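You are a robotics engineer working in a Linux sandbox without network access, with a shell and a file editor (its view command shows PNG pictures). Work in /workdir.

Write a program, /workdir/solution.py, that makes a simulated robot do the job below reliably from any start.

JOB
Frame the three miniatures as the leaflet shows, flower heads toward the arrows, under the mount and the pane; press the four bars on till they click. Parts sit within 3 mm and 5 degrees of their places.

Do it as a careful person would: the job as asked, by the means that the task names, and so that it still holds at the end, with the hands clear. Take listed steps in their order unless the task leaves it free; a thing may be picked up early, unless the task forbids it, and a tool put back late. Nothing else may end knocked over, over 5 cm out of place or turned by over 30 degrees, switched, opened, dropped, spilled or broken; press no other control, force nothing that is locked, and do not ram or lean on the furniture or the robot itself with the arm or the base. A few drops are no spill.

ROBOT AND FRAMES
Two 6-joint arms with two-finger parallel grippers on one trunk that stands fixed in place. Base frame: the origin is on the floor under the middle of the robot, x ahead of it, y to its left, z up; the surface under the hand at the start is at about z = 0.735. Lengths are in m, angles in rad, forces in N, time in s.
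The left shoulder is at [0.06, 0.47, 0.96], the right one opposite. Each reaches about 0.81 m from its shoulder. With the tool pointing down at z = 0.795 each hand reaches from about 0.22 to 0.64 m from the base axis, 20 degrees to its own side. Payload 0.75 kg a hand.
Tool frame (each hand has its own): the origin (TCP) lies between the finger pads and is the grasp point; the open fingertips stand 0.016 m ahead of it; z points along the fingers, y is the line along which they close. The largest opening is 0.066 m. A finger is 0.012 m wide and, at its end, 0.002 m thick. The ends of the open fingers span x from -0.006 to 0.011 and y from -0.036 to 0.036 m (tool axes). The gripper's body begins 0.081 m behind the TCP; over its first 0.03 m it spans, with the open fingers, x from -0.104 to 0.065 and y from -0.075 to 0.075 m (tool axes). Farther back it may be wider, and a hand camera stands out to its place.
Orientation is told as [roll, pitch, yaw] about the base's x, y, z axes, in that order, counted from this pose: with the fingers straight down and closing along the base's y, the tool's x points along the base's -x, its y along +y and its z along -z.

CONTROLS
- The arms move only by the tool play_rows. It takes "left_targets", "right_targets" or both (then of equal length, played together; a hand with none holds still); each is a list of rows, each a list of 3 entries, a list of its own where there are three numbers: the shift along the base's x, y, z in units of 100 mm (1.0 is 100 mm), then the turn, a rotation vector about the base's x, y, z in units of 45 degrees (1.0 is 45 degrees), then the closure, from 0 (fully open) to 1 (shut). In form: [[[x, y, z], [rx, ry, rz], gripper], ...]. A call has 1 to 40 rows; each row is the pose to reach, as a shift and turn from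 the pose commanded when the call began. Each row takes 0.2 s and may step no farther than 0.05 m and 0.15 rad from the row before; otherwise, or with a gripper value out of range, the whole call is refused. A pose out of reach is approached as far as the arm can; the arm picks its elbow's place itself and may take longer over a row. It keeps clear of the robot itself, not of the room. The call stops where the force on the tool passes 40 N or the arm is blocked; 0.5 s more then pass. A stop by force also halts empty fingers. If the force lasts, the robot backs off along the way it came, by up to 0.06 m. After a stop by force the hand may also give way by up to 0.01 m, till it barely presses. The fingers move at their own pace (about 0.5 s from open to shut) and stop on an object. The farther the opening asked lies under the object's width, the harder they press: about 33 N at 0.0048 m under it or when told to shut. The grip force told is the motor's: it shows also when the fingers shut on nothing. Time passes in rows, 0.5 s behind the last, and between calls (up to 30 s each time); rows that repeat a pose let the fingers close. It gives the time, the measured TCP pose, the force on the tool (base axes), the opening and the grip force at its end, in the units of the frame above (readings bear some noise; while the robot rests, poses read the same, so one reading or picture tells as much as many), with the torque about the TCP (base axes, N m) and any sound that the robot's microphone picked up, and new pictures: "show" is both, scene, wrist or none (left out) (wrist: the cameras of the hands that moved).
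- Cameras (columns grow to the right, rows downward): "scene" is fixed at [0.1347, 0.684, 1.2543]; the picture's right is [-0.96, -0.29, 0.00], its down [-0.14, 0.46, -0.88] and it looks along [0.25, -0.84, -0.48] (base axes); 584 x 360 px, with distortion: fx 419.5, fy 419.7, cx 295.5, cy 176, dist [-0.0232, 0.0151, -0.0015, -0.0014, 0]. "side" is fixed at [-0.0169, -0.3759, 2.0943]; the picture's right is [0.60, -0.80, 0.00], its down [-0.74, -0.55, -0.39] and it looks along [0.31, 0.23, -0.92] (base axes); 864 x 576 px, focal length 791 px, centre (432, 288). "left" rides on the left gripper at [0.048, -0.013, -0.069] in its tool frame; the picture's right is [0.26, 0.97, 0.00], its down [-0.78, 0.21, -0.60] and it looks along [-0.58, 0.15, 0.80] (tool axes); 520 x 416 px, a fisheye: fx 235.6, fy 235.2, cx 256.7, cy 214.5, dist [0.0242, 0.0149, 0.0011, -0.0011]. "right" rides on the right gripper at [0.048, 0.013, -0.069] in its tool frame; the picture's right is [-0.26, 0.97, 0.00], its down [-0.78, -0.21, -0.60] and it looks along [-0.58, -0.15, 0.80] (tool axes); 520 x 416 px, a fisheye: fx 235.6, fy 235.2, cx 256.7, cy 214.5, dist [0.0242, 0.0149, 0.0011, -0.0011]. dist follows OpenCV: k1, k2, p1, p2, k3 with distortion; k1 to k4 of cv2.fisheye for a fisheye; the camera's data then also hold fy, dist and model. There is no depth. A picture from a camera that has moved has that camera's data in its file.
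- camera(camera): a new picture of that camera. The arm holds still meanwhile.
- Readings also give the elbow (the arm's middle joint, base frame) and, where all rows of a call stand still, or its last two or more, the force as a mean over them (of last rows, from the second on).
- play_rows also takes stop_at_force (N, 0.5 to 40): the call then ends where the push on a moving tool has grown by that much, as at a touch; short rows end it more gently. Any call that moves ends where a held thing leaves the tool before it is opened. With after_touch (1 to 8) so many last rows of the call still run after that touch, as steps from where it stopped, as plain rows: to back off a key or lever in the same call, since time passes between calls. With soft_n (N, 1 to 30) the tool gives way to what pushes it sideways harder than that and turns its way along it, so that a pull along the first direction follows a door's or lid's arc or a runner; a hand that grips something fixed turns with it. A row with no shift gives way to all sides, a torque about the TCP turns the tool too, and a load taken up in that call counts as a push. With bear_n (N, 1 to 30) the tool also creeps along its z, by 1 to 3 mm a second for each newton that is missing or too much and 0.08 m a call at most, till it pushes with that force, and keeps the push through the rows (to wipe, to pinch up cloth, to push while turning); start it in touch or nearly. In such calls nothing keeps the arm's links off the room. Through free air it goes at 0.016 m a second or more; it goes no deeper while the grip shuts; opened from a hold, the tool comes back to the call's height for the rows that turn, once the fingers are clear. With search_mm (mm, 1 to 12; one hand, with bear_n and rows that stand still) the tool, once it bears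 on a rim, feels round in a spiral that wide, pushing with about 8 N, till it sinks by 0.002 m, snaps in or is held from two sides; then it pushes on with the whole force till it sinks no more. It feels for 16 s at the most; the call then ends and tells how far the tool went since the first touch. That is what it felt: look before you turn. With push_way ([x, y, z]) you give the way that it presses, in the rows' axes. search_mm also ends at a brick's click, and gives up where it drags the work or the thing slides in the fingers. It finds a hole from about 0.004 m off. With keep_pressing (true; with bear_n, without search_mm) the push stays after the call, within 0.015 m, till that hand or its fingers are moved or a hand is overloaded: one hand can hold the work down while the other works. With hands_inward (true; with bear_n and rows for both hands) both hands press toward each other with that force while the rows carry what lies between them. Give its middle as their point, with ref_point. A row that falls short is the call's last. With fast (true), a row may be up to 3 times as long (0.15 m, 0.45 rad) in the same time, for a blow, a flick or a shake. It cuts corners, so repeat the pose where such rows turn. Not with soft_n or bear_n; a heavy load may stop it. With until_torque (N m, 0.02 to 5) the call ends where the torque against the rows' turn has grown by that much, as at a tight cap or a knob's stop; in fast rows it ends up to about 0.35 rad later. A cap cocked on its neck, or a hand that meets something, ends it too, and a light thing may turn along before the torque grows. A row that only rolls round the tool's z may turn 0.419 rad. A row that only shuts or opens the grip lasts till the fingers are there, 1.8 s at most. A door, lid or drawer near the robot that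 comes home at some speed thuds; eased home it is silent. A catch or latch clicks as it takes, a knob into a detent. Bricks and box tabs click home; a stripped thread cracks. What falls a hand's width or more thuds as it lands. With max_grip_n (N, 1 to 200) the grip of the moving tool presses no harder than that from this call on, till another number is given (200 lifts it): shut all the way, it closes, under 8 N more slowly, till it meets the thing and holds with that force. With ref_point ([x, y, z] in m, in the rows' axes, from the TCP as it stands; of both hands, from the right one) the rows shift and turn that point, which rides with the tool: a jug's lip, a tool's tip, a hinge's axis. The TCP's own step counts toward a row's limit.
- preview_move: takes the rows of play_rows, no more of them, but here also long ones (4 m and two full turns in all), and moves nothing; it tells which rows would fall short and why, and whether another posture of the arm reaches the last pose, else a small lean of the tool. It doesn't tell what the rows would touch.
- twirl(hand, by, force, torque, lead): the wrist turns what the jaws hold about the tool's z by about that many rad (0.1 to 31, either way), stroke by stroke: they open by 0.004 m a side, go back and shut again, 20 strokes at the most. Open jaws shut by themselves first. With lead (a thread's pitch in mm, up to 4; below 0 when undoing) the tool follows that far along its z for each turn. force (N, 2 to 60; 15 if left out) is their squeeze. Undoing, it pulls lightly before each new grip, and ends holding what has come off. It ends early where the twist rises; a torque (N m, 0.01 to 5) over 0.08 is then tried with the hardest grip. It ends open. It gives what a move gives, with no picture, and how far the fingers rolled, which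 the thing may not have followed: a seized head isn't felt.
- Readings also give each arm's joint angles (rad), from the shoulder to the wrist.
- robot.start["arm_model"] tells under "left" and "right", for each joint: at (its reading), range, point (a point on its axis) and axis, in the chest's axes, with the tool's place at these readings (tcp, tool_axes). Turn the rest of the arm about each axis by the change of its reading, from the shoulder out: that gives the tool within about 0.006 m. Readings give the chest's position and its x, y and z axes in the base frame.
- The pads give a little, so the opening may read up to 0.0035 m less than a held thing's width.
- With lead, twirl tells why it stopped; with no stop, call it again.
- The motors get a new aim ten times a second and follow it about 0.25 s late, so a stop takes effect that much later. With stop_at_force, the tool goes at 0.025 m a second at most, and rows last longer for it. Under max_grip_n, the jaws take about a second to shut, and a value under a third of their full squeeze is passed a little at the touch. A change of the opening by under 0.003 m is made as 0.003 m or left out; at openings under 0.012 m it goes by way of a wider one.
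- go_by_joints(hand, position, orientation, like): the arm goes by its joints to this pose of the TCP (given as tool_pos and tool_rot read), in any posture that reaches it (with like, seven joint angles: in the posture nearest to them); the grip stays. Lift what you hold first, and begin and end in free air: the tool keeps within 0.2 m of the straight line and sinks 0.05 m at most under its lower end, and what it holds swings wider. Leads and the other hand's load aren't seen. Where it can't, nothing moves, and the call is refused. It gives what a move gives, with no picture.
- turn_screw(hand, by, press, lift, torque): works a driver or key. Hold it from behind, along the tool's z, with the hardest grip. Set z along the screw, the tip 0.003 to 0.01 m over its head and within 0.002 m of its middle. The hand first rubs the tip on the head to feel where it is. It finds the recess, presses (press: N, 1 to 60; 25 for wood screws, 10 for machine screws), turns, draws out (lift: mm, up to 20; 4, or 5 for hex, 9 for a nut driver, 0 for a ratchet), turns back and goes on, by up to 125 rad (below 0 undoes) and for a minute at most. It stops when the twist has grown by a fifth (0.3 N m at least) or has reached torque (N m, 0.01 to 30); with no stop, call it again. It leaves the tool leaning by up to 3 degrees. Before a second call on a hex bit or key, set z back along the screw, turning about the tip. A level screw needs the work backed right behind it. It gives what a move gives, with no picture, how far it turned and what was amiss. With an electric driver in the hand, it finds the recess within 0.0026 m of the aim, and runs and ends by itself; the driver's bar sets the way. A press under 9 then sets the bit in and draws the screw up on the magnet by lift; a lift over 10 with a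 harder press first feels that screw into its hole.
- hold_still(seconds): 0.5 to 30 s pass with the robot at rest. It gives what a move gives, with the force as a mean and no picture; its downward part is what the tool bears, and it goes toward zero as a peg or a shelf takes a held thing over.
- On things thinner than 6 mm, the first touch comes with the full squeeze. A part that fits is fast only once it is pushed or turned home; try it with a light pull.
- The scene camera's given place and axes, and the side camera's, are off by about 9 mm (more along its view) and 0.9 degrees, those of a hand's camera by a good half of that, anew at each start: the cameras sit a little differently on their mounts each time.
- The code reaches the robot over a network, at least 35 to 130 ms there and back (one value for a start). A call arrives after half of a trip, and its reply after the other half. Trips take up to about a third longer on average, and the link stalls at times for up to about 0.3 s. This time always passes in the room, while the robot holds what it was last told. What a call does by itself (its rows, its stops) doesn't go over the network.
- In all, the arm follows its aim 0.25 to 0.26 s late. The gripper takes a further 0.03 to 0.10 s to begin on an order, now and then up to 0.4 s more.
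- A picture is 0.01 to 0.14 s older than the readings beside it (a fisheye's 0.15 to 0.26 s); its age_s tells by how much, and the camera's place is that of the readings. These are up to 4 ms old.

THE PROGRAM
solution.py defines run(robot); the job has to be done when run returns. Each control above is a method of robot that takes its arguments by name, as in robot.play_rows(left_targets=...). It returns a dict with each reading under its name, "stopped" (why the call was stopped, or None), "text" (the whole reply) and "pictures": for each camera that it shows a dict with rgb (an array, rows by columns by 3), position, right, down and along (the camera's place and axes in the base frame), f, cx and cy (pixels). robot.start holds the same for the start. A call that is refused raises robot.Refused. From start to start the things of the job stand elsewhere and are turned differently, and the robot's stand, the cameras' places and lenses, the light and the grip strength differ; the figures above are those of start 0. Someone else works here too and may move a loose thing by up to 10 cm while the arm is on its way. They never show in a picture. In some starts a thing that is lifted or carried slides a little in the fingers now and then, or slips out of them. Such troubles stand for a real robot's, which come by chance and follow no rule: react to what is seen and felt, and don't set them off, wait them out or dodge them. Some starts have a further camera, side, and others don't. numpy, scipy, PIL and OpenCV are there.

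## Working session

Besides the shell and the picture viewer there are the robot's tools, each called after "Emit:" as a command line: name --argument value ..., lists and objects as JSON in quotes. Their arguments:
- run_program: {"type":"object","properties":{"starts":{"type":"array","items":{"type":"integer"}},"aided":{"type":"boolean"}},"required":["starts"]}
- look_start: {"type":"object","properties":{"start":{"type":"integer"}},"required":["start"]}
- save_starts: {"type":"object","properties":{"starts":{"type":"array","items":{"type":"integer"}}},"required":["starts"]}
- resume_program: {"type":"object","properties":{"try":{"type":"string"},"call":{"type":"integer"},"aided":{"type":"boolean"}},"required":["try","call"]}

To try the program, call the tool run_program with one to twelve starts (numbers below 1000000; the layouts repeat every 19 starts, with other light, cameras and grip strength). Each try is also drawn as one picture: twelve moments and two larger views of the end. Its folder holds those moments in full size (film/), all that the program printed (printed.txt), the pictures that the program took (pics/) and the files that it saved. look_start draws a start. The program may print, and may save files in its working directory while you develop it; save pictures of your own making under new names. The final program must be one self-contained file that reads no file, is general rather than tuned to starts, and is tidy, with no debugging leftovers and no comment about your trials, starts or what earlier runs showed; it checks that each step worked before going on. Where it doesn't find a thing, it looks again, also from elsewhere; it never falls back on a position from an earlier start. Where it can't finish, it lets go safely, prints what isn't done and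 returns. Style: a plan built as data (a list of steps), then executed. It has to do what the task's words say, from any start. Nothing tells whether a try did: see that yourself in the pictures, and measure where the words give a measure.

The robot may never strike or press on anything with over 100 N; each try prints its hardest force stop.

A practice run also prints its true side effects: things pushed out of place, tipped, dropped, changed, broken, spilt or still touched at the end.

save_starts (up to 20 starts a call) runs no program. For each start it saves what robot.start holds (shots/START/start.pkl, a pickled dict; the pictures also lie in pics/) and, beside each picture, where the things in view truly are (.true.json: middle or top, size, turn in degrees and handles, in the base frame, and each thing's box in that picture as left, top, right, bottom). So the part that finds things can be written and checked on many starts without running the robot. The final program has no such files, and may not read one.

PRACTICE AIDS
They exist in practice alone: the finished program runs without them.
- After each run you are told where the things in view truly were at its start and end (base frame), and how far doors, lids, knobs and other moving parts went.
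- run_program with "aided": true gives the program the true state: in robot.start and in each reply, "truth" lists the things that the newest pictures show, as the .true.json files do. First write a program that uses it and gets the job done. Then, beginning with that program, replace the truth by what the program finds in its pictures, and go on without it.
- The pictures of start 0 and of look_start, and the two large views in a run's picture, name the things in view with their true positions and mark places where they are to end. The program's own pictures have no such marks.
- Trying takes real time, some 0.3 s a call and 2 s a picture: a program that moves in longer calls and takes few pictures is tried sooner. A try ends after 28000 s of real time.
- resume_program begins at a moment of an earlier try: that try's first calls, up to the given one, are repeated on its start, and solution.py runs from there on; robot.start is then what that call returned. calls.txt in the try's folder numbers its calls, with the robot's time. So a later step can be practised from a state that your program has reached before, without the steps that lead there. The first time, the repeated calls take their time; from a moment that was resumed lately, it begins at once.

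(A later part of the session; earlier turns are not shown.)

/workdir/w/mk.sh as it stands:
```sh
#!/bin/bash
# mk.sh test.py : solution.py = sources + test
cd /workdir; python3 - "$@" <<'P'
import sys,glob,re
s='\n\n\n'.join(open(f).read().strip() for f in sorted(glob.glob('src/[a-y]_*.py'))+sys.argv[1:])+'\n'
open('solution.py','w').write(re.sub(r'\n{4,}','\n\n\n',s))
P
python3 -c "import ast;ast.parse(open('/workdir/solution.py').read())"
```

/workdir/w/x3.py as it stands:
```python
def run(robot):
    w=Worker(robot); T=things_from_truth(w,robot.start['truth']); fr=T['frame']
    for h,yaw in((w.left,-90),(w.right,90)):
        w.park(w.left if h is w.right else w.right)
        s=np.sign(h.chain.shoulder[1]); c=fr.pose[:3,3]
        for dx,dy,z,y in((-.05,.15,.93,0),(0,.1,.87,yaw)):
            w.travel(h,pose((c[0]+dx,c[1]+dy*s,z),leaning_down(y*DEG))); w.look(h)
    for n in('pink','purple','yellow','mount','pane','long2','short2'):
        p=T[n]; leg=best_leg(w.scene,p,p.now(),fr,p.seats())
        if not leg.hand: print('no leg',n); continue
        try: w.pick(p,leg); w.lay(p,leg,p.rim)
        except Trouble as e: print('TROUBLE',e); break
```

```bash
cd /workdir
cut -c1-200 runs/007_start1/printed.txt | head -120
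```

```text
 L1 t=7 frame:288/0.99(13.8mm,2.5d) boardp:131/1.00(4.7mm,1.3d) pink:36/1.00(1.4mm,0.4d) purple:27/1.00(1.1mm,0.2d) yellow:32/1.00 mount:65/0.82 pane:18/0.64
 L2 t=11 frame:337/0.97(2.0mm,0.3d) boardp:67/1.00(1.4mm,0.1d) pink:18/1.00 mount!:8/1.00 long2:114/0.89(2.0mm,2.1d) pane:23/0.64
 L3 t=21 frame:295/0.98(4.8mm,1.4d) boardf:121/1.00(2.3mm,0.2d) long2:112/0.76 long1:129/0.79(1.3mm,0.2d) short2:49/0.94(1.2mm,1.4d) short1:38/0.78
 L4 t=26 frame:330/0.84(2.1mm,0.2d) boardf:37/0.97 long2:278/0.97 long1:29/1.00 short1:69/0.95
== pick pink left cost 0.3 grip [-6.5  0.  17.2] lean 10 on frame
 L5 t=35 boardp:119/1.00(1.0mm,0.3d) pink:60/1.00 purple:33/1.00 yellow:46/1.00 mount:44/0.68 pane:44/0.95
     tool [-0.9  0.9 58.9] [ 0.2 -0.2 -0.3]
 L6 t=37 boardp:89/1.00 pink:77/1.00 purple:35/1.00 yellow:52/1.00 mount:38/0.90 pane:17/0.86
     tool [-1.2  0.2 19.6] [0.4 0.4 0.2]
 L7 t=38 boardp:87/1.00 pink:83/1.00 purple:35/1.00 yellow:54/1.00 mount:40/0.91 pane:17/1.00
     tool [-0.9 -0.5  8.6] [0.1 0.3 0.3]
 L8 t=41 boardp:63/1.00 pink:89/1.00 purple:35/1.00 yellow:55/1.00 mount:35/0.85 pane:15/1.00
     tool [-0.8 -1.   0.6] [-0.   0.1 -0.1]
 L9 t=42 boardp:61/1.00 pink:68/1.00(1.2mm,0.3d) purple:35/1.00 yellow:55/1.00 mount:32/0.92 pane:21/1.00
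     held [ 0.9 -0.  -0.7] [-0.   0.5  0.2]     part [-147.9  -58.1   -2.2] [0.4 0.3 1.5] F [ 7.1 -6.4  0.4] w 40.9
 L10 t=44 boardp:103/0.97 pink:67/1.00 purple:34/1.00 yellow:49/1.00 mount:28/0.92 pane:34/0.90
     held [ 0.7 -0.  -0.5] [-0.   0.7  0.2]     part [-144.7  -56.7   29.1] [0.6 0.3 1.5] F [-1.9  1.8 -6.6] w 40.9
== lay pink left cost 0.3 grip [-6.5  0.  17.2] lean 10 on frame
 L11 t=46 frame:238/1.00(1.3mm,0.2d) boardp:29/1.00 pink:68/1.00 yellow:25/1.00 mount:63/0.92 long2:17/0.90
     held [ 0.8 -0.  -0.5] [-0.   0.4  0.2]     part [-2.1 -5.1 40. ] [-0.6  0.8 -0.2] F [-9.3 10.8  3.1] w 40.9
 L12 t=48 frame:250/1.00(1.1mm,0.3d) boardp:22/1.00 pink:68/1.00 yellow:15/1.00 mount:43/0.87 long2:19/1.00
     held [ 0.9 -0.  -0.5] [-0.   0.2  0.2]     part [ 3.4 -1.  20.5] [ 0.2 -0.4 -0.3] F [ 1.9 -2.8  3.7] w 40.9
 L13 t=55 frame:239/1.00 boardp:19/1.00 pink:68/1.00 yellow:11/1.00 mount:40/0.90 long2!:7/0.88
     held [ 0.9 -0.  -0.5] [-0.   0.1  0.2]     part [ 1.6  0.1 10.8] [ 0.1 -0.2 -0.1] F [ 11.8 -13.7  -6. ] w 40.9
 L14 t=56 frame:224/1.00 boardp:19/1.00 pink:68/1.00 yellow:10/1.00 mount:55/0.94
     held [ 1.  -0.  -0.5] [-0.  -0.   0.2]     part [-0.9 -1.8  6.4] [-0.1 -0.2 -0. ] F [ 2.5 -4.2  4.1] w 40.9
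 L15 t=58 frame:223/1.00 boardp:18/1.00 pink:68/1.00 yellow:10/1.00 mount:49/0.92
     held [ 0.9 -0.  -0.4] [-0.1  0.2  0.2]     part [-0.8 -1.7  5.1] [-0.2  0.   0. ] F [-11.4  12.9   7.3] w 40.9
 L16 t=59 frame!:113/0.52 boardp:15/0.88 pink:68/1.00 mount!:16/0.35
     held [ 0.9 -0.  -0.4] [-0.   0.2  0.2]     part [-0.7 -1.4  0.4] [-0.5  0.4 -0.1] F [-9.  11.1  3.4] w 40.9
== release pink left cost 0.3 grip [-6.5  0.  17.2] lean 10 on frame
 L17 t=62 frame:260/0.99(1.3mm,0.4d) boardp:34/1.00 pink:48/1.00(1.1mm,0.2d) yellow:25/1.00 mount:56/0.94 long2:14/0.94 pane!:5/0.96
     part [-0.8 -0.8 -0.6] [-0.2  0.5 -0.1] F [-2.8  2.7 -6.1] w 49.9
== pick purple left cost 1.6 grip [-7.   0.  16.6] lean 20 on frame
 L18 t=67 boardp:67/1.00(1.3mm,0.2d) purple:58/1.00 yellow:56/1.00 mount:95/0.90 pane:68/0.97
     tool [-4.1 -1.9 62.4] [ 0.4 -0.2 -0.5]
 L19 t=68 boardp:41/1.00 purple:77/1.00 yellow:66/1.00 mount:103/0.95 pane:33/0.94
     tool [-1.7 -1.7 19.5] [-0.   0.2 -0.3]
 L20 t=70 boardp:37/1.00 purple:83/1.00 yellow:56/1.00 mount:102/0.96 pane:26/1.00
     tool [-0.6 -0.2  8.6] [0.  0.1 0.1]
 L21 t=75 boardp:36/1.00 purple:89/1.00 yellow:52/1.00 mount:86/0.93 pane:17/0.95
     tool [-0.3 -0.1  0.8] [ 0.1 -0.1  0.2]
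 L22 t=76 boardp:34/0.97 purple:66/1.00 yellow:52/1.00 mount:86/0.92 pane:17/0.96
     held [ 0.5 -0.  -0.4] [ 0.1 -0.3 -0.1]     part [-369.6  -61.4   -2.6] [ 0.1 -0.2  1.3] F [-2.7  2.2  6.3] w 40.9
 L23 t=77 boardp:42/1.00 purple:61/0.93 yellow:67/1.00 mount:92/0.88 pane:39/0.93
     held [ 0.5  0.  -0.4] [ 0.2 -0.2 -0. ]     part [-369.7  -63.4   27.6] [-0.4  0.   1.2] F [-1.1 -1.4 -6.1] w 40.9
== lay purple left cost 1.6 grip [-7.   0.  16.6] lean 20 on frame
 L24 t=82 frame:292/0.96(3.1mm,0.2d) boardp:28/1.00 pink:38/1.00 purple:66/1.00 mount!:3/1.00 long2:119/0.92 short1:50/0.69(1.3mm,1.2d)
     held [ 0.5  0.1 -0.5] [ 0.3 -0.3 -0. ]     part [-3.6 -4.8 35.6] [-0.9  0.9  0.2] F [-9.3 13.2  2.8] w 40.9
 L25 t=83 frame:322/0.96(1.6mm,0.2d) boardf:17/1.00 boardp:22/1.00 pink:40/1.00 purple:66/1.00 long2:120/0.90 short1:47/0.69
     held [ 0.5  0.1 -0.4] [ 0.3 -0.3 -0. ]     part [ 3.  -0.2 21.7] [ 0.2 -0.3 -0.4] F [-4.6  3.4  2.9] w 40.9
 L26 t=86 frame:298/1.00 boardf:13/1.00 boardp:22/1.00 pink:43/1.00 purple:66/1.00 long2:102/0.88 short1:33/0.73
     held [ 0.5  0.1 -0.4] [ 0.3 -0.3 -0. ]     part [ 1.3 -0.2  9. ] [-0.1 -0.   0.1] F [-2.3  2.8  2.3] w 40.9
 L27 t=87 frame:296/1.00 boardf:13/1.00 boardp:22/1.00 pink:44/1.00 purple:66/1.00 long2:98/0.86 short1:28/0.73
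     held [ 0.5  0.1 -0.4] [ 0.3 -0.3 -0. ]     part [ 0.9 -0.2  7.6] [-0.1 -0.   0.1] F [ 2.4 -3.9  3.9] w 40.9
 L28 t=89 frame:285/1.00 boardf:12/1.00 boardp:22/1.00 pink:45/1.00 purple:66/1.00 long2:98/0.91 short1:16/0.74
     held [ 0.6  0.1 -0.5] [ 0.4 -0.3 -0. ]     part [-0.2 -0.8  3.5] [-0.1  0.  -0.2] F [-5.2  6.3  2.4] w 40.9
 L29 t=90 frame:279/0.99 boardf:12/1.00 boardp:21/1.00 pink:45/1.00 purple:66/1.00 long2:95/0.89 short1:12/0.71
     held [ 0.7  0.1 -0.5] [ 0.4 -0.4  0. ]     part [0.1 0.  1.1] [ 0.1  0.1 -0.3] F [-1.9  3.   3.4] w 40.9
== release purple left cost 1.6 grip [-7.   0.  16.6] lean 20 on frame
 L30 t=93 frame:333/1.00 boardf:13/1.00 boardp:29/1.00 pink:41/1.00 purple:51/1.00(1.6mm,0.2d) long2:108/0.92 short1:35/0.73
     part [-0.4  0.5 -0.3] [ 0.7  0.3 -0.4] F [-1.   0.  -6.4] w 49.9
== pick yellow left cost 4.7 grip [-7.3  0.  15.7] lean 30 on frame
 L31 t=98 boardp:132/1.00 yellow:56/1.00 mount:81/0.94 pane:74/0.98
     tool [-1.4 -1.2 65.2] [-0.1 -0.7 -0.7]
 L32 t=99 boardp:61/1.00 yellow:78/1.00 mount:89/0.92 pane:37/0.93
     tool [-0.8  1.5 16.9] [ 0.   0.3 -0.2]
 L33 t=104 boardp:40/1.00 yellow:83/1.00 mount:115/0.93 pane:34/0.98
     tool [-1.3 -1.1  8.8] [ 0.3  0.  -0.1]
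 L34 t=106 boardp:37/1.00 yellow:89/1.00 mount:112/0.92 pane:29/0.97
     tool [-0.7 -1.   0.8] [0.1 0.1 0. ]
 L35 t=108 boardp:33/1.00 yellow:65/1.00 mount:112/0.92 pane:46/0.97
     held [ 1.7 -0.  -0.6] [-0.   0.1 -0. ]     part [-349.2  -58.4   -2. ] [ 0.3 -0.1  0.9] F [ 0.  -0.8  0.3] w 40.7
 L36 t=109 boardp:70/1.00 yellow:66/1.00 mount:82/0.93 pane:41/0.94
     held [ 1.8 -0.1 -0.6] [ 0.  -0.1  0. ]     part [-348.9  -57.6   28.1] [ 0.3 -0.2  1. ] F [ 2.3 -0.8 -7.8] w 40.7
== lay yellow left cost 4.7 grip [-7.3  0.  15.7] lean 30 on frame
 L37 t=113 frame:149/0.99 boardf:58/1.00 pink:31/1.00 purple:39/1.00 yellow:65/1.00 long2:210/0.96 long1:35/1.00 short2:35/0.66(0.9mm,1.3d) short1:47/0.69
     held [ 1.8 -0.  -0.5] [ 0.1 -0.1  0. ]     part [-2.7 -2.7 39.6] [-0.6  1.2 -0.3] F [-12.3  16.5   2.6] w 40.7
 L38 t=115 frame:135/1.00 boardf:56/1.00 pink:31/1.00 purple:42/1.00 yellow:65/1.00 long2:194/0.94 long1:36/1.00 short2:38/0.66 short1:49/0.68
     held [ 1.8 -0.  -0.5] [ 0.1 -0.2  0. ]     part [ 3.5  2.2 23.8] [ 0.5 -0.6  0.1] F [ 1.2 -1.8  3.6] w 40.7
 L39 t=121 frame:153/0.99 boardf:50/1.00 pink:26/1.00 purple:46/1.00 yellow:65/1.00 long2:167/0.89 long1:15/1.00 short2:18/0.68 short1:53/0.70
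     held [ 1.8 -0.  -0.5] [ 0.1 -0.1  0. ]     part [ 0.7 -0.5 10. ] [-0.2  0.1 -0. ] F [ 1.3 -0.7 -2.6] w 40.7
 L40 t=122 frame:164/1.00 boardf:51/1.00 pink:25/1.00 purple:46/1.00 yellow:65/1.00 long2:169/0.90 long1:16/1.00 short2:18/0.66 short1:52/0.69
     held [ 1.8 -0.  -0.5] [ 0.1 -0.2  0.1]     part [ 2.2 -0.5  9.2] [-0.1 -0.4 -0.1] F [ 2.  -1.6  2.4] w 40.7
 L41 t=124 frame:159/0.99 boardf:50/1.00 pink:25/1.00 purple:46/1.00 yellow:65/1.00 long2:168/0.89 long1:16/1.00 short2:19/0.67 short1:52/0.68
     held [ 1.8 -0.  -0.5] [ 0.1 -0.2  0.1]     part [1.9 1.1 7.7] [ 0.3 -0.5  0.1] F [ 3.3 -5.9  3.7] w 40.7
 L42 t=125 frame:151/0.99 boardf:48/1.00 pink:26/1.00 purple:48/1.00 yellow:64/1.00 long2:159/0.88 long1!:6/1.00 short2!:5/1.00 short1:54/0.70
     held [ 1.9  0.  -0.6] [ 0.1 -0.2  0.1]     part [-0.7 -1.   3.9] [-0.3  0.3 -0.2] F [-12.3  16.4   3.6] w 40.7
 L43 t=127 frame:161/0.99 boardf:48/1.00 pink:23/1.00 purple:48/1.00 yellow:64/1.00 long2:156/0.87 long1!:7/0.90 short1:54/0.69
     held [ 1.9 -0.  -0.6] [ 0.1 -0.1  0.1]     part [ 0.8 -0.2  1.8] [0.1 0.1 0. ] F [-3.1  3.2  2.1] w 40.7
 L44 t=128 frame:160/0.99 boardf:48/1.00 pink:23/1.00 purple:48/1.00 yellow:64/1.00 long2:158/0.87 long1!:6/1.00 short1:55/0.70
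     held [ 1.9 -0.  -0.6] [ 0.1 -0.1  0.1]     part [ 0.9 -0.5  1.5] [0.  0.1 0. ] F [ 0.9 -1.4  3.2] w 40.7
 L45 t=130 frame:159/0.99 boardf:48/1.00 pink:20/1.00 purple:48/1.00 yellow:64/1.00 long2:152/0.86 short1:54/0.69
     held [ 1.9 -0.  -0.6] [ 0.2 -0.1  0.1]     part [ 0.8 -0.8  0.9] [-0.  0. -0.] F [ 1.  -1.4  3.9] w 40.7
== release yellow left cost 4.7 grip [-7.3  0.  15.7] lean 30 on frame
 L46 t=132 frame:180/0.99 boardf:54/1.00 pink:32/1.00 purple:42/1.00 yellow:48/1.00(1.4mm,0.2d) long2:185/0.92 long1:21/1.00 short2:30/0.65 short1:50/0.69
     part [ 0.8 -0.8 -0.7] [ 0.1 -0.2 -0.1] F [-2.5  2.3 -6.5] w 49.7
== pick mount left cost 1.2 grip [-63.5   0.   13. ] lean 10 on frame
 L47 t=136 boardp:81/1.00(1.0mm,0.2d) mount:168/0.86 pane!:41/0.52
     tool [-0.3 -2.2 65.7] [-0.1 -0.9 -0.4]
 L48 t=138 boardp:64/1.00 mount:124/0.87 pane:76/0.99
     tool [-1.2 -0.9 18.7] [ 0.3  0.1 -0.2]
 L49 t=141 boardp:60/1.00 mount:117/0.87 pane:70/1.00
     tool [-1.9 -0.8  8.4] [-0.   0.2  0.3]
 L50 t=148 boardp:57/1.00 mount:110/0.86 pane:62/0.98
     tool [-2.  -1.   0.3] [0.  0.5 0.1]
 L51 t=150 boardp:54/1.00 mount:103/0.85 pane:64/1.00
     held [ 0.4 -0.3 -0.2] [-0.6 -0.1  0.7]     part [-290.3   23.3   -4.9] [-0.   0.2  1.8] F [-2.3  1.   0.2] w 58.9
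 L52 t=151 boardp:68/1.00 mount:121/1.00 pane:80/0.99
     held [ 0.4 -0.2 -0.2] [-0.6 -0.3  0.8]     part [-289.9   22.6   25.5] [-0.2  0.1  1.9] F [-1.5  1.3 -7.8] w 58.9
== lay mount left cost 1.2 grip [-63.5   0.   13. ] lean 10 on frame
 L53 t=155 frame:82/1.00 boardp:48/1.00 pink!:8/1.00 purple:33/1.00 mount:108/0.89 long2:23/1.00 pane:13/1.00
     held [ 0.4 -0.2 -0.2] [-0.6 -0.3  0.8]     part [-2.1 -5.7 40.8] [-0.6  0.7 -0.1] F [-8.1 10.6  1.8] w 58.9
 L54 t=157 frame:112/1.00 boardp:38/1.00 pink:11/1.00 purple:36/1.00 mount:89/0.73 long2:22/0.96 pane!:9/0.98
     held [ 0.5 -0.2 -0.3] [-0.6 -0.3  0.8]     part [ 3.5 -1.3 18.9] [ 0.2 -0.2 -0.1] F [-10.8  11.7   3.4] w 58.9
 L55 t=164 frame:93/0.87 boardp:35/1.00 purple:23/1.00 mount:84/0.69 long2:13/1.00 pane!:7/1.00
     held [ 0.5 -0.2 -0.3] [-0.6 -0.3  0.8]     part [ 0.2  1.  10.2] [0.  0.1 0.3] F [ 12.7 -13.7  -5.9] w 58.9
 L56 t=165 frame:93/0.87 boardp:35/1.00 purple:22/1.00 mount:84/0.69 long2:13/1.00 pane!:6/0.93
     held [ 0.5 -0.2 -0.3] [-0.7 -0.3  0.8]     part [ 0.4 -0.   8.4] [ 0.2 -0.2 -0.1] F [ 3.  -3.6  3.1] w 58.9
 L57 t=167 frame:110/1.00 boardp:35/1.00 mount:77/0.63 long2!:7/1.00 pane!:6/1.00
```

View /workdir/runs/007_start1/film.png

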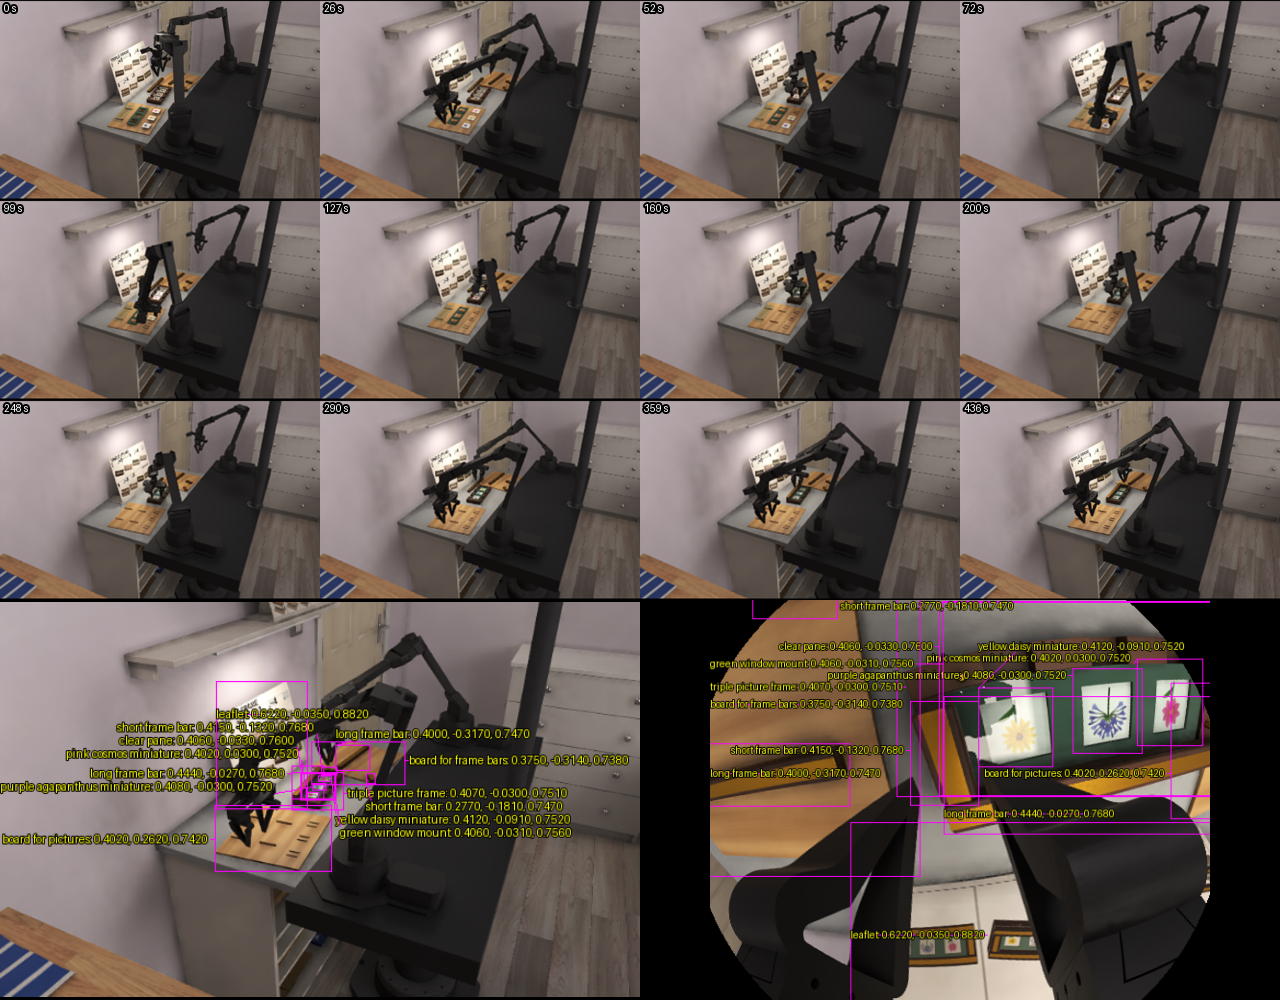

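```bash
cd /workdir; sed -n '120,260p' runs/007_start1/printed.txt | sed -E 's/ (boardp|boardf|long1|short1|short2|pink|yellow|purple)!?:[^ ]*//g' | cut -c1-170 | paste - - | cut -c1-250
```

```text
 L57 t=167 frame:110/1.00 mount:77/0.63 long2!:7/1.00 pane!:6/1.00	     held [ 0.5 -0.1 -0.4] [-0.8 -0.3  0.7]     part [-0.7 -0.7  4.7] [-0.   0.1  0.2] F [-5.8  6.4  3.5] w 58.9
 L58 t=168 frame:144/0.99 mount:48/0.64 pane!:3/0.93	     held [ 0.5 -0.2 -0.2] [-0.8 -0.1  0.8]     part [-1.  -1.1  0.2] [-0.2  0.3  0. ] F [-8.3  9.7  4.4] w 58.9
== release mount left cost 1.2 grip [-63.5   0.   13. ] lean 10 on frame	 L59 t=171 frame:162/0.99 mount!:53/0.43 long2:18/0.95 pane:17/1.00
     part [-1.7  0.  -0.4] [-0.1  0.3  0.1] F [-2.   2.  -6.2] w 66.0	== pick pane left cost 1.2 grip [-63.5   0.   13. ] lean 10 on frame
 L60 t=175 pane:123/0.99	     tool [-3.4 -3.8 61.5] [-0.1 -0.1 -0.4]
 L61 t=176 pane:144/1.00	     tool [-1.3 -1.5 16.9] [-0.   0.1 -0.3]
 L62 t=183 pane:145/1.00	     tool [-1.5 -0.3  8.4] [ 0.1  0.1 -0.1]
 L63 t=189 pane:136/0.99	     tool [-2.1 -0.7 -0.2] [ 0.   0.3 -0.2]
 L64 t=191 pane:123/0.98(1.3mm,1.4d)	     held [-0.7 -0.4  1. ] [-0.9  0.3  1. ]     part [-292.2  115.    -7.3] [0.1 0.4 2. ] F [-7.1  2.4  4.5] w 59.1
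 L65 t=192 pane:81/0.65	     held [-0.7 -0.4  1. ] [-1.   0.4  1. ]     part [-292.8  112.4   24.3] [0.3 0.5 2. ] F [ 2.9 -0.4 -7.5] w 59.1
== lay pane left cost 1.2 grip [-63.5   0.   13. ] lean 10 on frame	 L66 t=196 frame:160/1.00 mount!:51/0.39 long2:26/0.96 pane:82/0.66
     held [-0.7 -0.4  0.9] [-0.9  0.3  1. ]     part [-1.5 -0.2 42.8] [-0.3  0.1  0.1] F [-0.3  0.4  3.9] w 59.1	 L67 t=198 frame:152/0.99 mount!:44/0.34 long2:14/1.00 pane:107/0.85
     held [-0.7 -0.4  0.8] [-1.   0.3  1. ]     part [-0.3  0.4 16.2] [-0.2  0.2 -0.1] F [ 3.4 -2.8  4.1] w 59.1	 L68 t=202 frame:154/0.99 mount!:39/0.42(1.3mm,0.4d) long2:11/0.90 pane:80/0.64
     held [-0.6 -0.4  0.8] [-0.9  0.3  1. ]     part [ 0.9 -1.6  7.3] [-0.2  0.1 -0.1] F [-3.3  3.1 -5.8] w 59.1	 L69 t=204 frame:113/0.74 mount!:44/0.55 pane:102/0.81
     held [-0.6 -0.4  1.4] [-0.9  0.9  1.1]     part [ 1.3 -0.   3.8] [ 0.1  0.4 -0.1] F [-0.1 -0.7  2.8] w 59.1	 L70 t=205 frame:146/0.95 mount:43/0.55 long2:13/1.00 pane:70/0.57
     held [-0.8 -0.6  1.4] [-0.8  0.7  1.1]     part [ 2.2 -0.   3.3] [ 0.1 -0.3 -0. ] F [ 7.5 -7.4  9.7] w 59.1	 L71 t=207 frame:146/0.95 mount!:39/0.49 long2:12/0.92 pane:72/0.58
     held [-1.  -0.7  1.5] [-0.8  0.6  1.2]     part [2.4 0.1 3.8] [ 0.1 -0.6  0.1] F [ 9.1 -9.   9.2] w 59.1	 L72 t=208 frame:147/0.95 mount!:40/0.51 long2:12/0.92 pane:79/0.63
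     held [-1.  -0.8  1.4] [-1.1  0.5  1.2]     part [ 2.4 -0.   4. ] [ 0.3 -0.7  0.2] F [-4.9  5.2  5.2] w 59.1	 L73 t=209 frame:148/0.96 mount!:40/0.51 long2:13/1.00 pane:81/0.65
     held [-0.9 -0.8  1.3] [-1.2  0.3  1.2]     part [ 2.3 -0.1  4. ] [ 0.4 -0.8  0.3] F [-2.7  3.1  4.3] w 59.1	 L74 t=211 frame:148/0.96 mount!:41/0.52 long2:13/1.00 pane:77/0.62
     held [-0.9 -0.8  1.2] [-1.3  0.2  1.2]     part [ 2.3 -0.   4. ] [ 0.4 -0.8  0.3] F [-6.7  7.1  5.2] w 59.1	 L75 t=212 frame:151/0.98 mount!:42/0.53 long2:13/1.00 pane:74/0.60
     held [-0.9 -0.9  1.2] [-1.5  0.3  1.2]     part [ 2.3 -0.2  3.3] [ 0.3 -0.4  0.2] F [-11.   11.1   4.8] w 58.9	 L76 t=214 frame:139/0.90 mount!:37/0.39 long2!:8/1.00 pane:90/0.73
     held [-0.8 -0.9  1.1] [-1.5  0.2  1.3]     part [-0.  -0.3  7. ] [-0.2  0.1  0.2] F [ 1.5 -2.1 -6.2] w 58.9	 L77 t=215 frame:141/0.94 mount!:41/0.52 long2!:7/1.00 pane:81/0.66
     held [-0.5 -0.8  0.4] [-1.5 -0.2  1.2]     part [-1.2 -1.   3.6] [-0.  -0.3 -0.3] F [-1.9  1.1  2.7] w 58.9	 L78 t=217 frame:146/0.97 mount:44/0.57 long2!:7/1.00 pane!:48/0.45
     held [-0.5 -0.8  0.4] [-1.5 -0.2  1.2]     part [-0.2 -0.5  1.8] [0.1 0.  0.2] F [-11.2  14.6   3.3] w 58.9	 L79 t=218 frame:148/0.97 mount!:41/0.48 long2!:7/0.88 pane:74/0.64
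     held [-0.5 -1.1  0.3] [-1.4 -0.7  1.3]     part [ 1.5 -0.2  2.4] [-0.1 -0.6  0.3] F [-13.2  14.6   5.8] w 59.1	 L80 t=219 frame:143/0.94 mount!:43/0.49 long2!:8/1.00 pane!:51/0.48
     held [-0.5 -1.1  0.3] [-1.4 -0.7  1.3]     part [1.6 0.  1.9] [-0.1 -0.2  0.1] F [-12.2  14.7   6.1] w 59.1	 L81 t=221 frame:143/0.94 mount!:42/0.49 long2!:8/1.00 pane!:53/0.53
     held [-0.5 -1.1  0.3] [-1.4 -0.7  1.3]     part [1.5 0.  1.7] [-0.  -0.3  0.2] F [ 6.9 -6.1 11.2] w 59.1	 L82 t=222 frame:144/0.95 mount!:45/0.54 long2!:8/1.00 pane!:57/0.53
     held [-0.5 -1.1  0.3] [-1.4 -0.7  1.3]     part [1.5 0.1 1.9] [ 0.  -0.4  0.2] F [ 7.5 -7.3 11.9] w 59.1	 L83 t=224 frame:139/0.91 mount!:43/0.49 long2!:8/1.00 pane:70/0.61
     held [-0.6 -1.5  0.3] [-1.3 -0.9  1.4]     part [ 1.6 -0.3  2.6] [-0.2 -0.7  0.3] F [-10.6  13.7   4.6] w 58.9	 L84 t=230 frame:146/0.95 mount!:41/0.45 long2!:7/0.88 pane:68/0.55
     held [-0.6 -1.3  0.3] [-1.4 -0.8  1.3]     part [ 0.2 -0.1  6.8] [0.2 0.2 0.1] F [-1.8  2.4  3.8] w 58.9	 L85 t=231 frame:150/0.99 mount!:40/0.51 long2!:8/1.00 pane:82/0.66
     held [-0.8 -1.2  0.6] [-1.7 -0.4  1.2]     part [ 0.2 -2.   3.1] [-0.   0.4  0.1] F [ 4.  -5.1  6.8] w 58.9	 L86 t=232 frame:148/0.96 long2:13/1.00 pane:103/0.83
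     held [-0.7 -1.1  1.2] [-1.7  0.5  1.2]     part [ 1.3 -0.9  3.7] [ 0.   0.4 -0.1] F [ 1.1 -1.7  9. ] w 58.9	 L87 t=234 frame:143/0.92 long2:14/1.00 pane:97/0.77
     held [-0.5 -1.   1.5] [-1.8  0.9  1.1]     part [ 1.3 -0.3  4.5] [ 0.  -0.1  0.1] F [ 5.4 -5.5 13.4] w 58.9	 L88 t=235 frame:143/0.92 mount!:3/0.03 long2:14/1.00 pane:103/0.82
     held [-0.2 -1.   1.4] [-1.9  0.9  1. ]     part [ 1.1 -0.4  4.4] [ 0.1 -0.1 -0.1] F [ 1.2 -1.2 10.5] w 58.9	 L89 t=236 frame:143/0.92 mount!:4/0.04 long2:14/1.00 pane:104/0.83
     held [-0.  -0.9  1.2] [-1.9  0.8  1. ]     part [ 0.9 -0.5  4.2] [ 0.2 -0.2 -0.1] F [-3.3  1.4  8.6] w 58.9	 L90 t=238 frame:139/0.90 long2:14/1.00 pane:105/0.84
     held [ 0.1 -1.   1.2] [-1.9  0.9  1. ]     part [ 1.  -0.4  4.3] [ 0.2 -0.1 -0.2] F [-11.6  13.6   6.6] w 58.9	 L91 t=239 frame:139/0.90 long2:14/0.94 pane:102/0.82
     held [ 0.2 -1.   1.4] [-1.9  1.   1. ]     part [ 1.1 -0.2  4.5] [ 0.  -0.2 -0.1] F [-8.6 10.7  7.1] w 58.9	 L92 t=246 frame:144/0.91 long2:18/1.00 pane:83/0.67
     held [ 0.2 -1.   1.3] [-1.9  1.   0.9]     part [ 1.3 -1.2  7.9] [ 0.1 -0.  -0.1] F [-8.8 10.7  1.8] w 58.9	 L93 t=248 frame:152/0.98 long2:14/0.94 pane:98/0.77
     held [ 0.4 -0.9  0.7] [-2.   0.2  0.9]     part [ 0.8 -1.5  5.2] [ 0.1 -0.7 -0.2] F [ 3.6 -3.2  4. ] w 58.9	 L94 t=249 frame:143/0.92 long2:16/0.94 pane:104/0.83
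     held [ 0.4 -1.   1.7] [-2.   1.   0.9]     part [2.1 0.3 4.7] [-0.1  0.2 -0. ] F [-12.4  13.4   5.9] w 58.9	 L95 t=250 frame:142/0.92 long2:16/0.94 pane:102/0.82
     held [ 0.5 -0.9  1.9] [-2.   1.1  0.9]     part [1.9 0.1 5.2] [-0.1 -0.1 -0.2] F [ 11.6 -15.1  -4.3] w 58.9	 L96 t=252 frame:141/0.91 long2:17/1.00 pane:102/0.81
     held [ 0.7 -1.   1.6] [-2.   0.9  0.9]     part [1.6 0.2 5.2] [-0.1 -0.2 -0.1] F [  9.7 -14.2  -4.3] w 58.9	 L97 t=253 frame:141/0.91 long2:16/1.00 pane:104/0.83
     held [ 0.7 -1.   1.6] [-2.   0.9  1. ]     part [1.3 0.4 5. ] [-0.  -0.3 -0. ] F [-5.3  6.9  5.1] w 58.9	 L98 t=255 frame:142/0.92 long2:15/0.94 pane:102/0.82
     held [ 0.7 -1.1  1.6] [-2.  1.  1.]     part [1.4 0.3 4.9] [-0.1 -0.2 -0. ] F [-4.4  7.3  7.1] w 58.9	 L99 t=256 frame:141/0.91 long2:16/1.00 pane:99/0.79
     held [ 0.8 -1.2  1.5] [-2.   0.9  1. ]     part [1.2 0.2 4.8] [-0.1 -0.3 -0. ] F [-3.4  4.7  7.8] w 58.9	 L100 t=263 frame:158/0.99 long2:22/0.96 pane!:66/0.52
     held [ 0.8 -1.2  1.5] [-2.   0.9  1. ]     part [ 2.  -0.3 10.5] [ 0.2 -0.1 -0.2] F [ 12.1 -12.7  -4.9] w 58.9	 L101 t=265 frame:156/1.00 long2:14/1.00 pane:72/0.58(0.3mm,1.2d)
     held [ 1.1 -1.2  0.2] [-2.  -0.3  1. ]     part [-0.1 -2.1  5.8] [ 0.  -1.1 -0.2] F [ 1.9 -2.8  2.8] w 58.9	 L102 t=266 frame:149/0.96 long2:15/1.00 pane:110/0.87
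     held [ 1.1 -1.   1.1] [-2.   0.5  0.9]     part [ 1.7 -0.7  3.2] [0.3 0.7 0.1] F [-10.5  14.5   8.1] w 58.9	 L103 t=268 frame:149/0.94 long2:17/1.00 pane:107/0.84
     held [ 1.2 -0.9  1.8] [-2.   1.   0.8]     part [ 2.1 -0.3  3.7] [0.1 0.7 0.2] F [ 4.7 -5.7 13.5] w 58.9	 L104 t=269 frame:147/0.93 long2:17/0.90 pane:101/0.80
     held [ 1.6 -0.9  1.8] [-2.   1.1  0.8]     part [ 1.8 -0.3  4.5] [0.4 0.1 0.1] F [ 11.7 -13.6  -4.1] w 58.9	 L105 t=270 frame:146/0.92 long2:19/1.00 pane:98/0.77
     held [ 1.8 -0.8  2. ] [-2.   1.3  0.8]     part [ 1.5 -0.2  4.8] [ 0.2 -0.2  0.1] F [ 4.6 -6.1  9.3] w 58.9	 L106 t=272 frame:145/0.92 long2:19/1.00 pane:100/0.79
     held [ 2.1 -0.8  1.8] [-2.   1.3  0.7]     part [ 1.2 -0.3  4.7] [ 0.2 -0.3 -0. ] F [ 4.5 -5.  10.5] w 58.9	 L107 t=273 frame:145/0.92 long2:19/1.00 pane:107/0.84
     held [ 2.2 -0.9  1.8] [-2.2  1.3  0.7]     part [ 1.1 -0.3  4.6] [ 0.4 -0.3 -0.1] F [-8.4 10.6  7. ] w 58.9	== release pane left cost 1.2 grip [-63.5   0.   13. ] lean 10 on frame
 L108 t=276 frame:171/0.97 mount!:37/0.24(1.2mm,1.6d) long2:39/1.00 pane:93/0.67	     part [0.4 0.8 5.2] [ 0.6 -1.  -0.7] F [-2.2  1.7 -7. ] w 66.0
== pick long2 right cost 0.8 grip [-46.5   0.   19. ] lean 10 on frame	 L109 t=286 frame:74/0.73(2.1mm,0.4d) mount!:24/0.50 long2:175/0.88 pane:22/0.59(1.2mm,0.9d)
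     tool [-5.  -3.9 54.7] [-0.9  0.8  0.5]	 L110 t=287 frame:67/0.75 mount:27/0.67 long2:195/0.96 pane!:8/0.23
     tool [ 3.1  1.9 25.6] [ 0.3 -0.4 -0.3]	 L111 t=292 frame:59/0.77 mount!:8/0.37 long2:182/0.90 pane!:6/0.26
     tool [ 1.1 -0.5 14.2] [-0.3 -0.  -0.2]	 L112 t=294 frame:38/0.71 long2:168/0.73
     tool [ 1.  -0.8  0.2] [-0.   0.3 -0.2]	 L113 t=295 frame:37/0.70 long2:162/0.78
     held [-0.3  0.3 -0.1] [ 0.5 -0.3  0.5]     part [-130.3  -44.6  -20.7] [ 1.5  1.4 -5.4] F [5.7 2.2 8.6] w 20.2	 L114 t=296 frame:62/0.73 mount:20/0.59 long2:158/0.76 pane!:12/0.38
     held [-0.3  0.4 -0.2] [ 0.8 -0.3  0.5]     part [-131.7  -42.2    3.5] [ 1.7  1.8 -5.2] F [-0.9 -0.5 -7.6] w 20.2	== lay long2 right cost 0.8 grip [-46.5   0.   19. ] lean 10 on frame
 L115 t=299 frame:85/0.99 mount!:20/0.37 long2:136/0.66 pane!:31/0.54	     held [-0.2  0.4 -0.1] [ 0.7 -0.3  0.5]     part [-2.8 -2.4 45.5] [0.5 0.4 0.1] F [-3.  -3.9  3.7] w 20.2
 L116 t=301 frame:78/0.95 mount!:29/0.34 long2:136/0.66 pane:38/0.62	     held [-0.3  0.4 -0. ] [ 0.6 -0.2  0.5]     part [-0.2 -1.3 20.5] [-0.1 -0.1 -0.2] F [3.1 1.2 3.1] w 20.2
 L117 t=308 frame:70/0.99 mount!:43/0.40 long2:118/0.58 pane:41/0.66	     held [-0.3  0.3  0. ] [ 0.5 -0.2  0.5]     part [ 1.  -0.5 10.1] [-0.  -0.1  0. ] F [2.2 0.2 3.3] w 20.2
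 L118 t=309 frame:73/0.95 mount!:62/0.47 long2:121/0.61 pane:45/0.71	     held [-0.4  0.3  0.2] [ 0.2 -0.1  0.4]     part [-0.2  0.1  5.9] [ 0.6  0.3 -0. ] F [-1.  -0.7  4.2] w 20.2
 L119 t=311 frame:71/0.99 mount!:64/0.49 long2:122/0.61 pane:45/0.71	     held [-0.5  0.2  0.4] [0.2 0.1 0.4]     part [ 0.8 -1.5  5.5] [-0.1  0.1  0.2] F [11.9 10.7 -1.6] w 20.2
 L120 t=313 frame:70/0.99 mount!:64/0.49 long2:122/0.60 pane:44/0.70	     held [-0.5  0.2  0.5] [0.3 0.2 0.5]     part [ 0.9 -1.9  5.6] [-0.5  0.   0.3] F [13.4 10.8 -1.8] w 20.2
 L121 t=314 frame:71/0.95 mount!:61/0.46 long2:123/0.62 pane:45/0.71	     held [-0.6  0.1  0.7] [0.2 0.4 0.5]     part [ 0.8 -2.   5.7] [-0.3 -0.2  0.2] F [ 7.9  5.8 11.1] w 20.2
 L122 t=316 frame:71/0.95 mount!:65/0.50 long2:124/0.63 pane:46/0.73	     held [-0.7  0.1  0.8] [0.2 0.5 0.5]     part [ 0.9 -2.   5.8] [-0.3 -0.1  0.2] F [ 1.6 -0.1  9.3] w 20.2
 L123 t=317 frame:72/0.96 mount!:62/0.48 long2:123/0.62 pane:44/0.70	     held [-0.7  0.1  0.8] [0.1 0.5 0.5]     part [ 0.9 -2.   5.8] [-0.3 -0.   0.3] F [ 1.3 -0.1  8.6] w 20.2
 L124 t=318 frame:72/0.95 mount!:67/0.51 long2:122/0.63 pane:44/0.71	
```

```bash
cd /workdir; python3 - <<'E'
import cv2,numpy as np
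def m(ns,out,crop=(150,0,890,620),cols=3,s=.9):
    ims=[cv2.resize(cv2.imread('runs/007_start1/L%03d.jpg'%n)[crop[1]:crop[3],crop[0]:crop[2]],None,fx=s,fy=s,interpolation=cv2.INTER_AREA) for n in ns]
    cv2.imwrite(out,np.vstack([np.hstack(ims[k:k+cols]) for k in range(0,len(ims),cols)]))
m([15,58,59,65,68,79],'w/a.png'); m([108,114,117,124,172,182],'w/b.png')
E
grep -n ">>" runs/007_start1/printed.txt | head; sed -n '260,400p' runs/007_start1/printed.txt | grep -v "^ L" | cut -c1-150 | sed -n '1,200p' | awk 'NR%2==0 || /==/'
```

```text
     held [-0.8  0.   0.8] [-0.1  0.8  0.5]     part [-0.  -1.6  9.8] [-0.1 -0.  -0.2] F [-3.9 -2.9  2.6] w 20.2
     held [-0.8 -0.   0.9] [-0.3  0.9  0.5]     part [ 0.3 -2.   7.8] [-0.2  0.1  0.2] F [ 6.1  4.4 -2.9] w 20.2
     held [-0.9 -0.   1. ] [-0.3  1.   0.4]     part [ 0.2 -2.2  6.2] [-0.3 -0.   0. ] F [-6.4 -8.3  7.1] w 20.2
     held [-0.8 -0.   0.9] [-0.3  0.9  0.4]     part [ 0.3 -2.3  6.1] [-0.3 -0.1  0. ] F [ 1.6 -2.   9.1] w 20.2
     held [-0.8 -0.   0.9] [-0.4  0.9  0.4]     part [-0.5  1.5  8.1] [ 0.6  0.3 -0.1] F [-9.1 -6.8  2.9] w 20.2
     held [-0.9  0.   0.9] [-0.3  1.   0.3]     part [ 0.8 -0.9  4.8] [-0.1 -0.1 -0.1] F [2.2 1.2 6.9] w 20.2
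     held [-0.9 -0.   1.1] [-0.3  1.1  0.2]     part [ 0.6 -1.   4.7] [-0.1  0.   0. ] F [-7.2 -6.7  7.1] w 20.2
     held [-0.9 -0.1  1.1] [-0.3  1.1  0.2]     part [ 0.6 -1.   4.6] [-0.1  0.   0. ] F [-5.  -4.7  8.7] w 20.2
     held [-0.9 -0.1  1.1] [-0.4  1.1  0.2]     part [-0.2 -0.2 10. ] [ 0.3  0.2 -0.1] F [ 5.2  5.2 -6. ] w 20.2
     held [-0.9 -0.1  0.9] [-0.7  1.   0.1]     part [0.1 0.3 3.4] [ 0.3 -0.   0.1] F [-11.  -10.8   1.6] w 20.2
     held [-0.9 -0.1  1. ] [-0.7  0.9  0.1]     part [ 0.3 -0.6  2. ] [-0.2 -0.1  0.1] F [-10.6 -10.1   6.2] w 20.2
     held [-1.1 -0.2  1.2] [-0.8  1.1  0. ]     part [ 2.2 -1.2  2.1] [-0.3 -0.2  0. ] F [-13.8 -13.    6.8] w 20.2
     held [-1.3 -0.2  1.3] [-1.   1.5 -0. ]     part [-0.  -1.2 10.2] [-0.2  0.   0. ] F [-5.7 -5.8  3.3] w 20.2
     held [-1.3 -0.2  1.2] [-1.1  1.5 -0.1]     part [ 1.  -0.3  2.5] [ 0.2  0.  -0.1] F [-0.6  1.1  4.6] w 20.2
     held [-1.3 -0.2  1.1] [-1.1  1.4 -0.1]     part [ 1.3 -0.6  2. ] [ 0.1 -0.1  0. ] F [-0.2  0.9  7.1] w 20.2
     held [-1.4 -0.2  1.2] [-1.1  1.4 -0.1]     part [ 1.4 -0.6  2. ] [ 0.1 -0.2  0. ] F [ 0.2 -0.2  8.8] w 20.2
== release long2 right cost 0.8 grip [-46.5   0.   19. ] lean 10 on frame
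== pick short2 right cost 0.0 grip [ 3.8  0.  19. ] lean 0 on frame
     tool [-0.5 -0.4 23.5] [-0.2  0.4  0.3]
     tool [ 1.1 -1.  -0.5] [-0.4  0.2 -0.1]
     held [ 1.3 -0.2  1.5] [-0.4  0.3  0. ]     part [-131.7 -155.3   17.3] [ -0.3   2.  156.3] F [-0.7 -0.4 -9.4] w 20.2
== lay short2 right cost 0.0 grip [ 3.8  0.  19. ] lean 0 on frame
     held [ 1.3 -0.2  1.5] [-0.4  0.5  0. ]     part [ 2.  -4.8 43.6] [-0.5 -0.3 -0.2] F [-1.9 -2.8  3.6] w 20.2
     held [ 1.3 -0.2  1.5] [-0.5  0.5  0. ]     part [-0.2 -0.1  9.5] [0.  0.1 0.3] F [-4.4 -3.6  3.2] w 20.2
     held [ 1.2 -0.2  1.4] [-0.5  0.5 -0. ]     part [0.  0.6 2.6] [-0.1 -0.1  0.1] F [-6.2 -7.1  4. ] w 20.2
     held [ 1.1 -0.2  1.4] [-0.5  0.8 -0.1]     part [0.7 1.3 2. ] [ 0.3 -0.2 -0.1] F [-10.5  -8.5   6.3] w 20.2
     held [ 1.1 -0.1  1.4] [-0.5  1.1 -0.1]     part [0.7 0.9 1.8] [ 0.  -0.2  0. ] F [-8.6 -6.2  9.1] w 20.2
     held [ 1.1 -0.1  1.4] [-0.6  1.2 -0.1]     part [ 0.3 -0.6  9. ] [-0.2  0.3 -0.1] F [ 7.6  7.2 -6.3] w 20.2
     held [ 1.1 -0.1  1.4] [-0.6  1.4 -0.1]     part [0.6 0.3 2. ] [ 0.  -0.2 -0. ] F [-7.  -7.3  6.5] w 20.2
     held [ 1.1 -0.1  1.3] [-0.8  1.6 -0.2]     part [1.1 0.6 1.7] [ 0.2 -0.5 -0. ] F [-6.3 -6.   6.6] w 20.2
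     held [ 1.1 -0.1  1.3] [-1.1  1.7 -0.2]     part [1.1 0.5 1.7] [ 0.1 -0.3 -0. ] F [-3.8 -2.6  8.6] w 20.2
== release short2 right cost 0.0 grip [ 3.8  0.  19. ] lean 0 on frame
```

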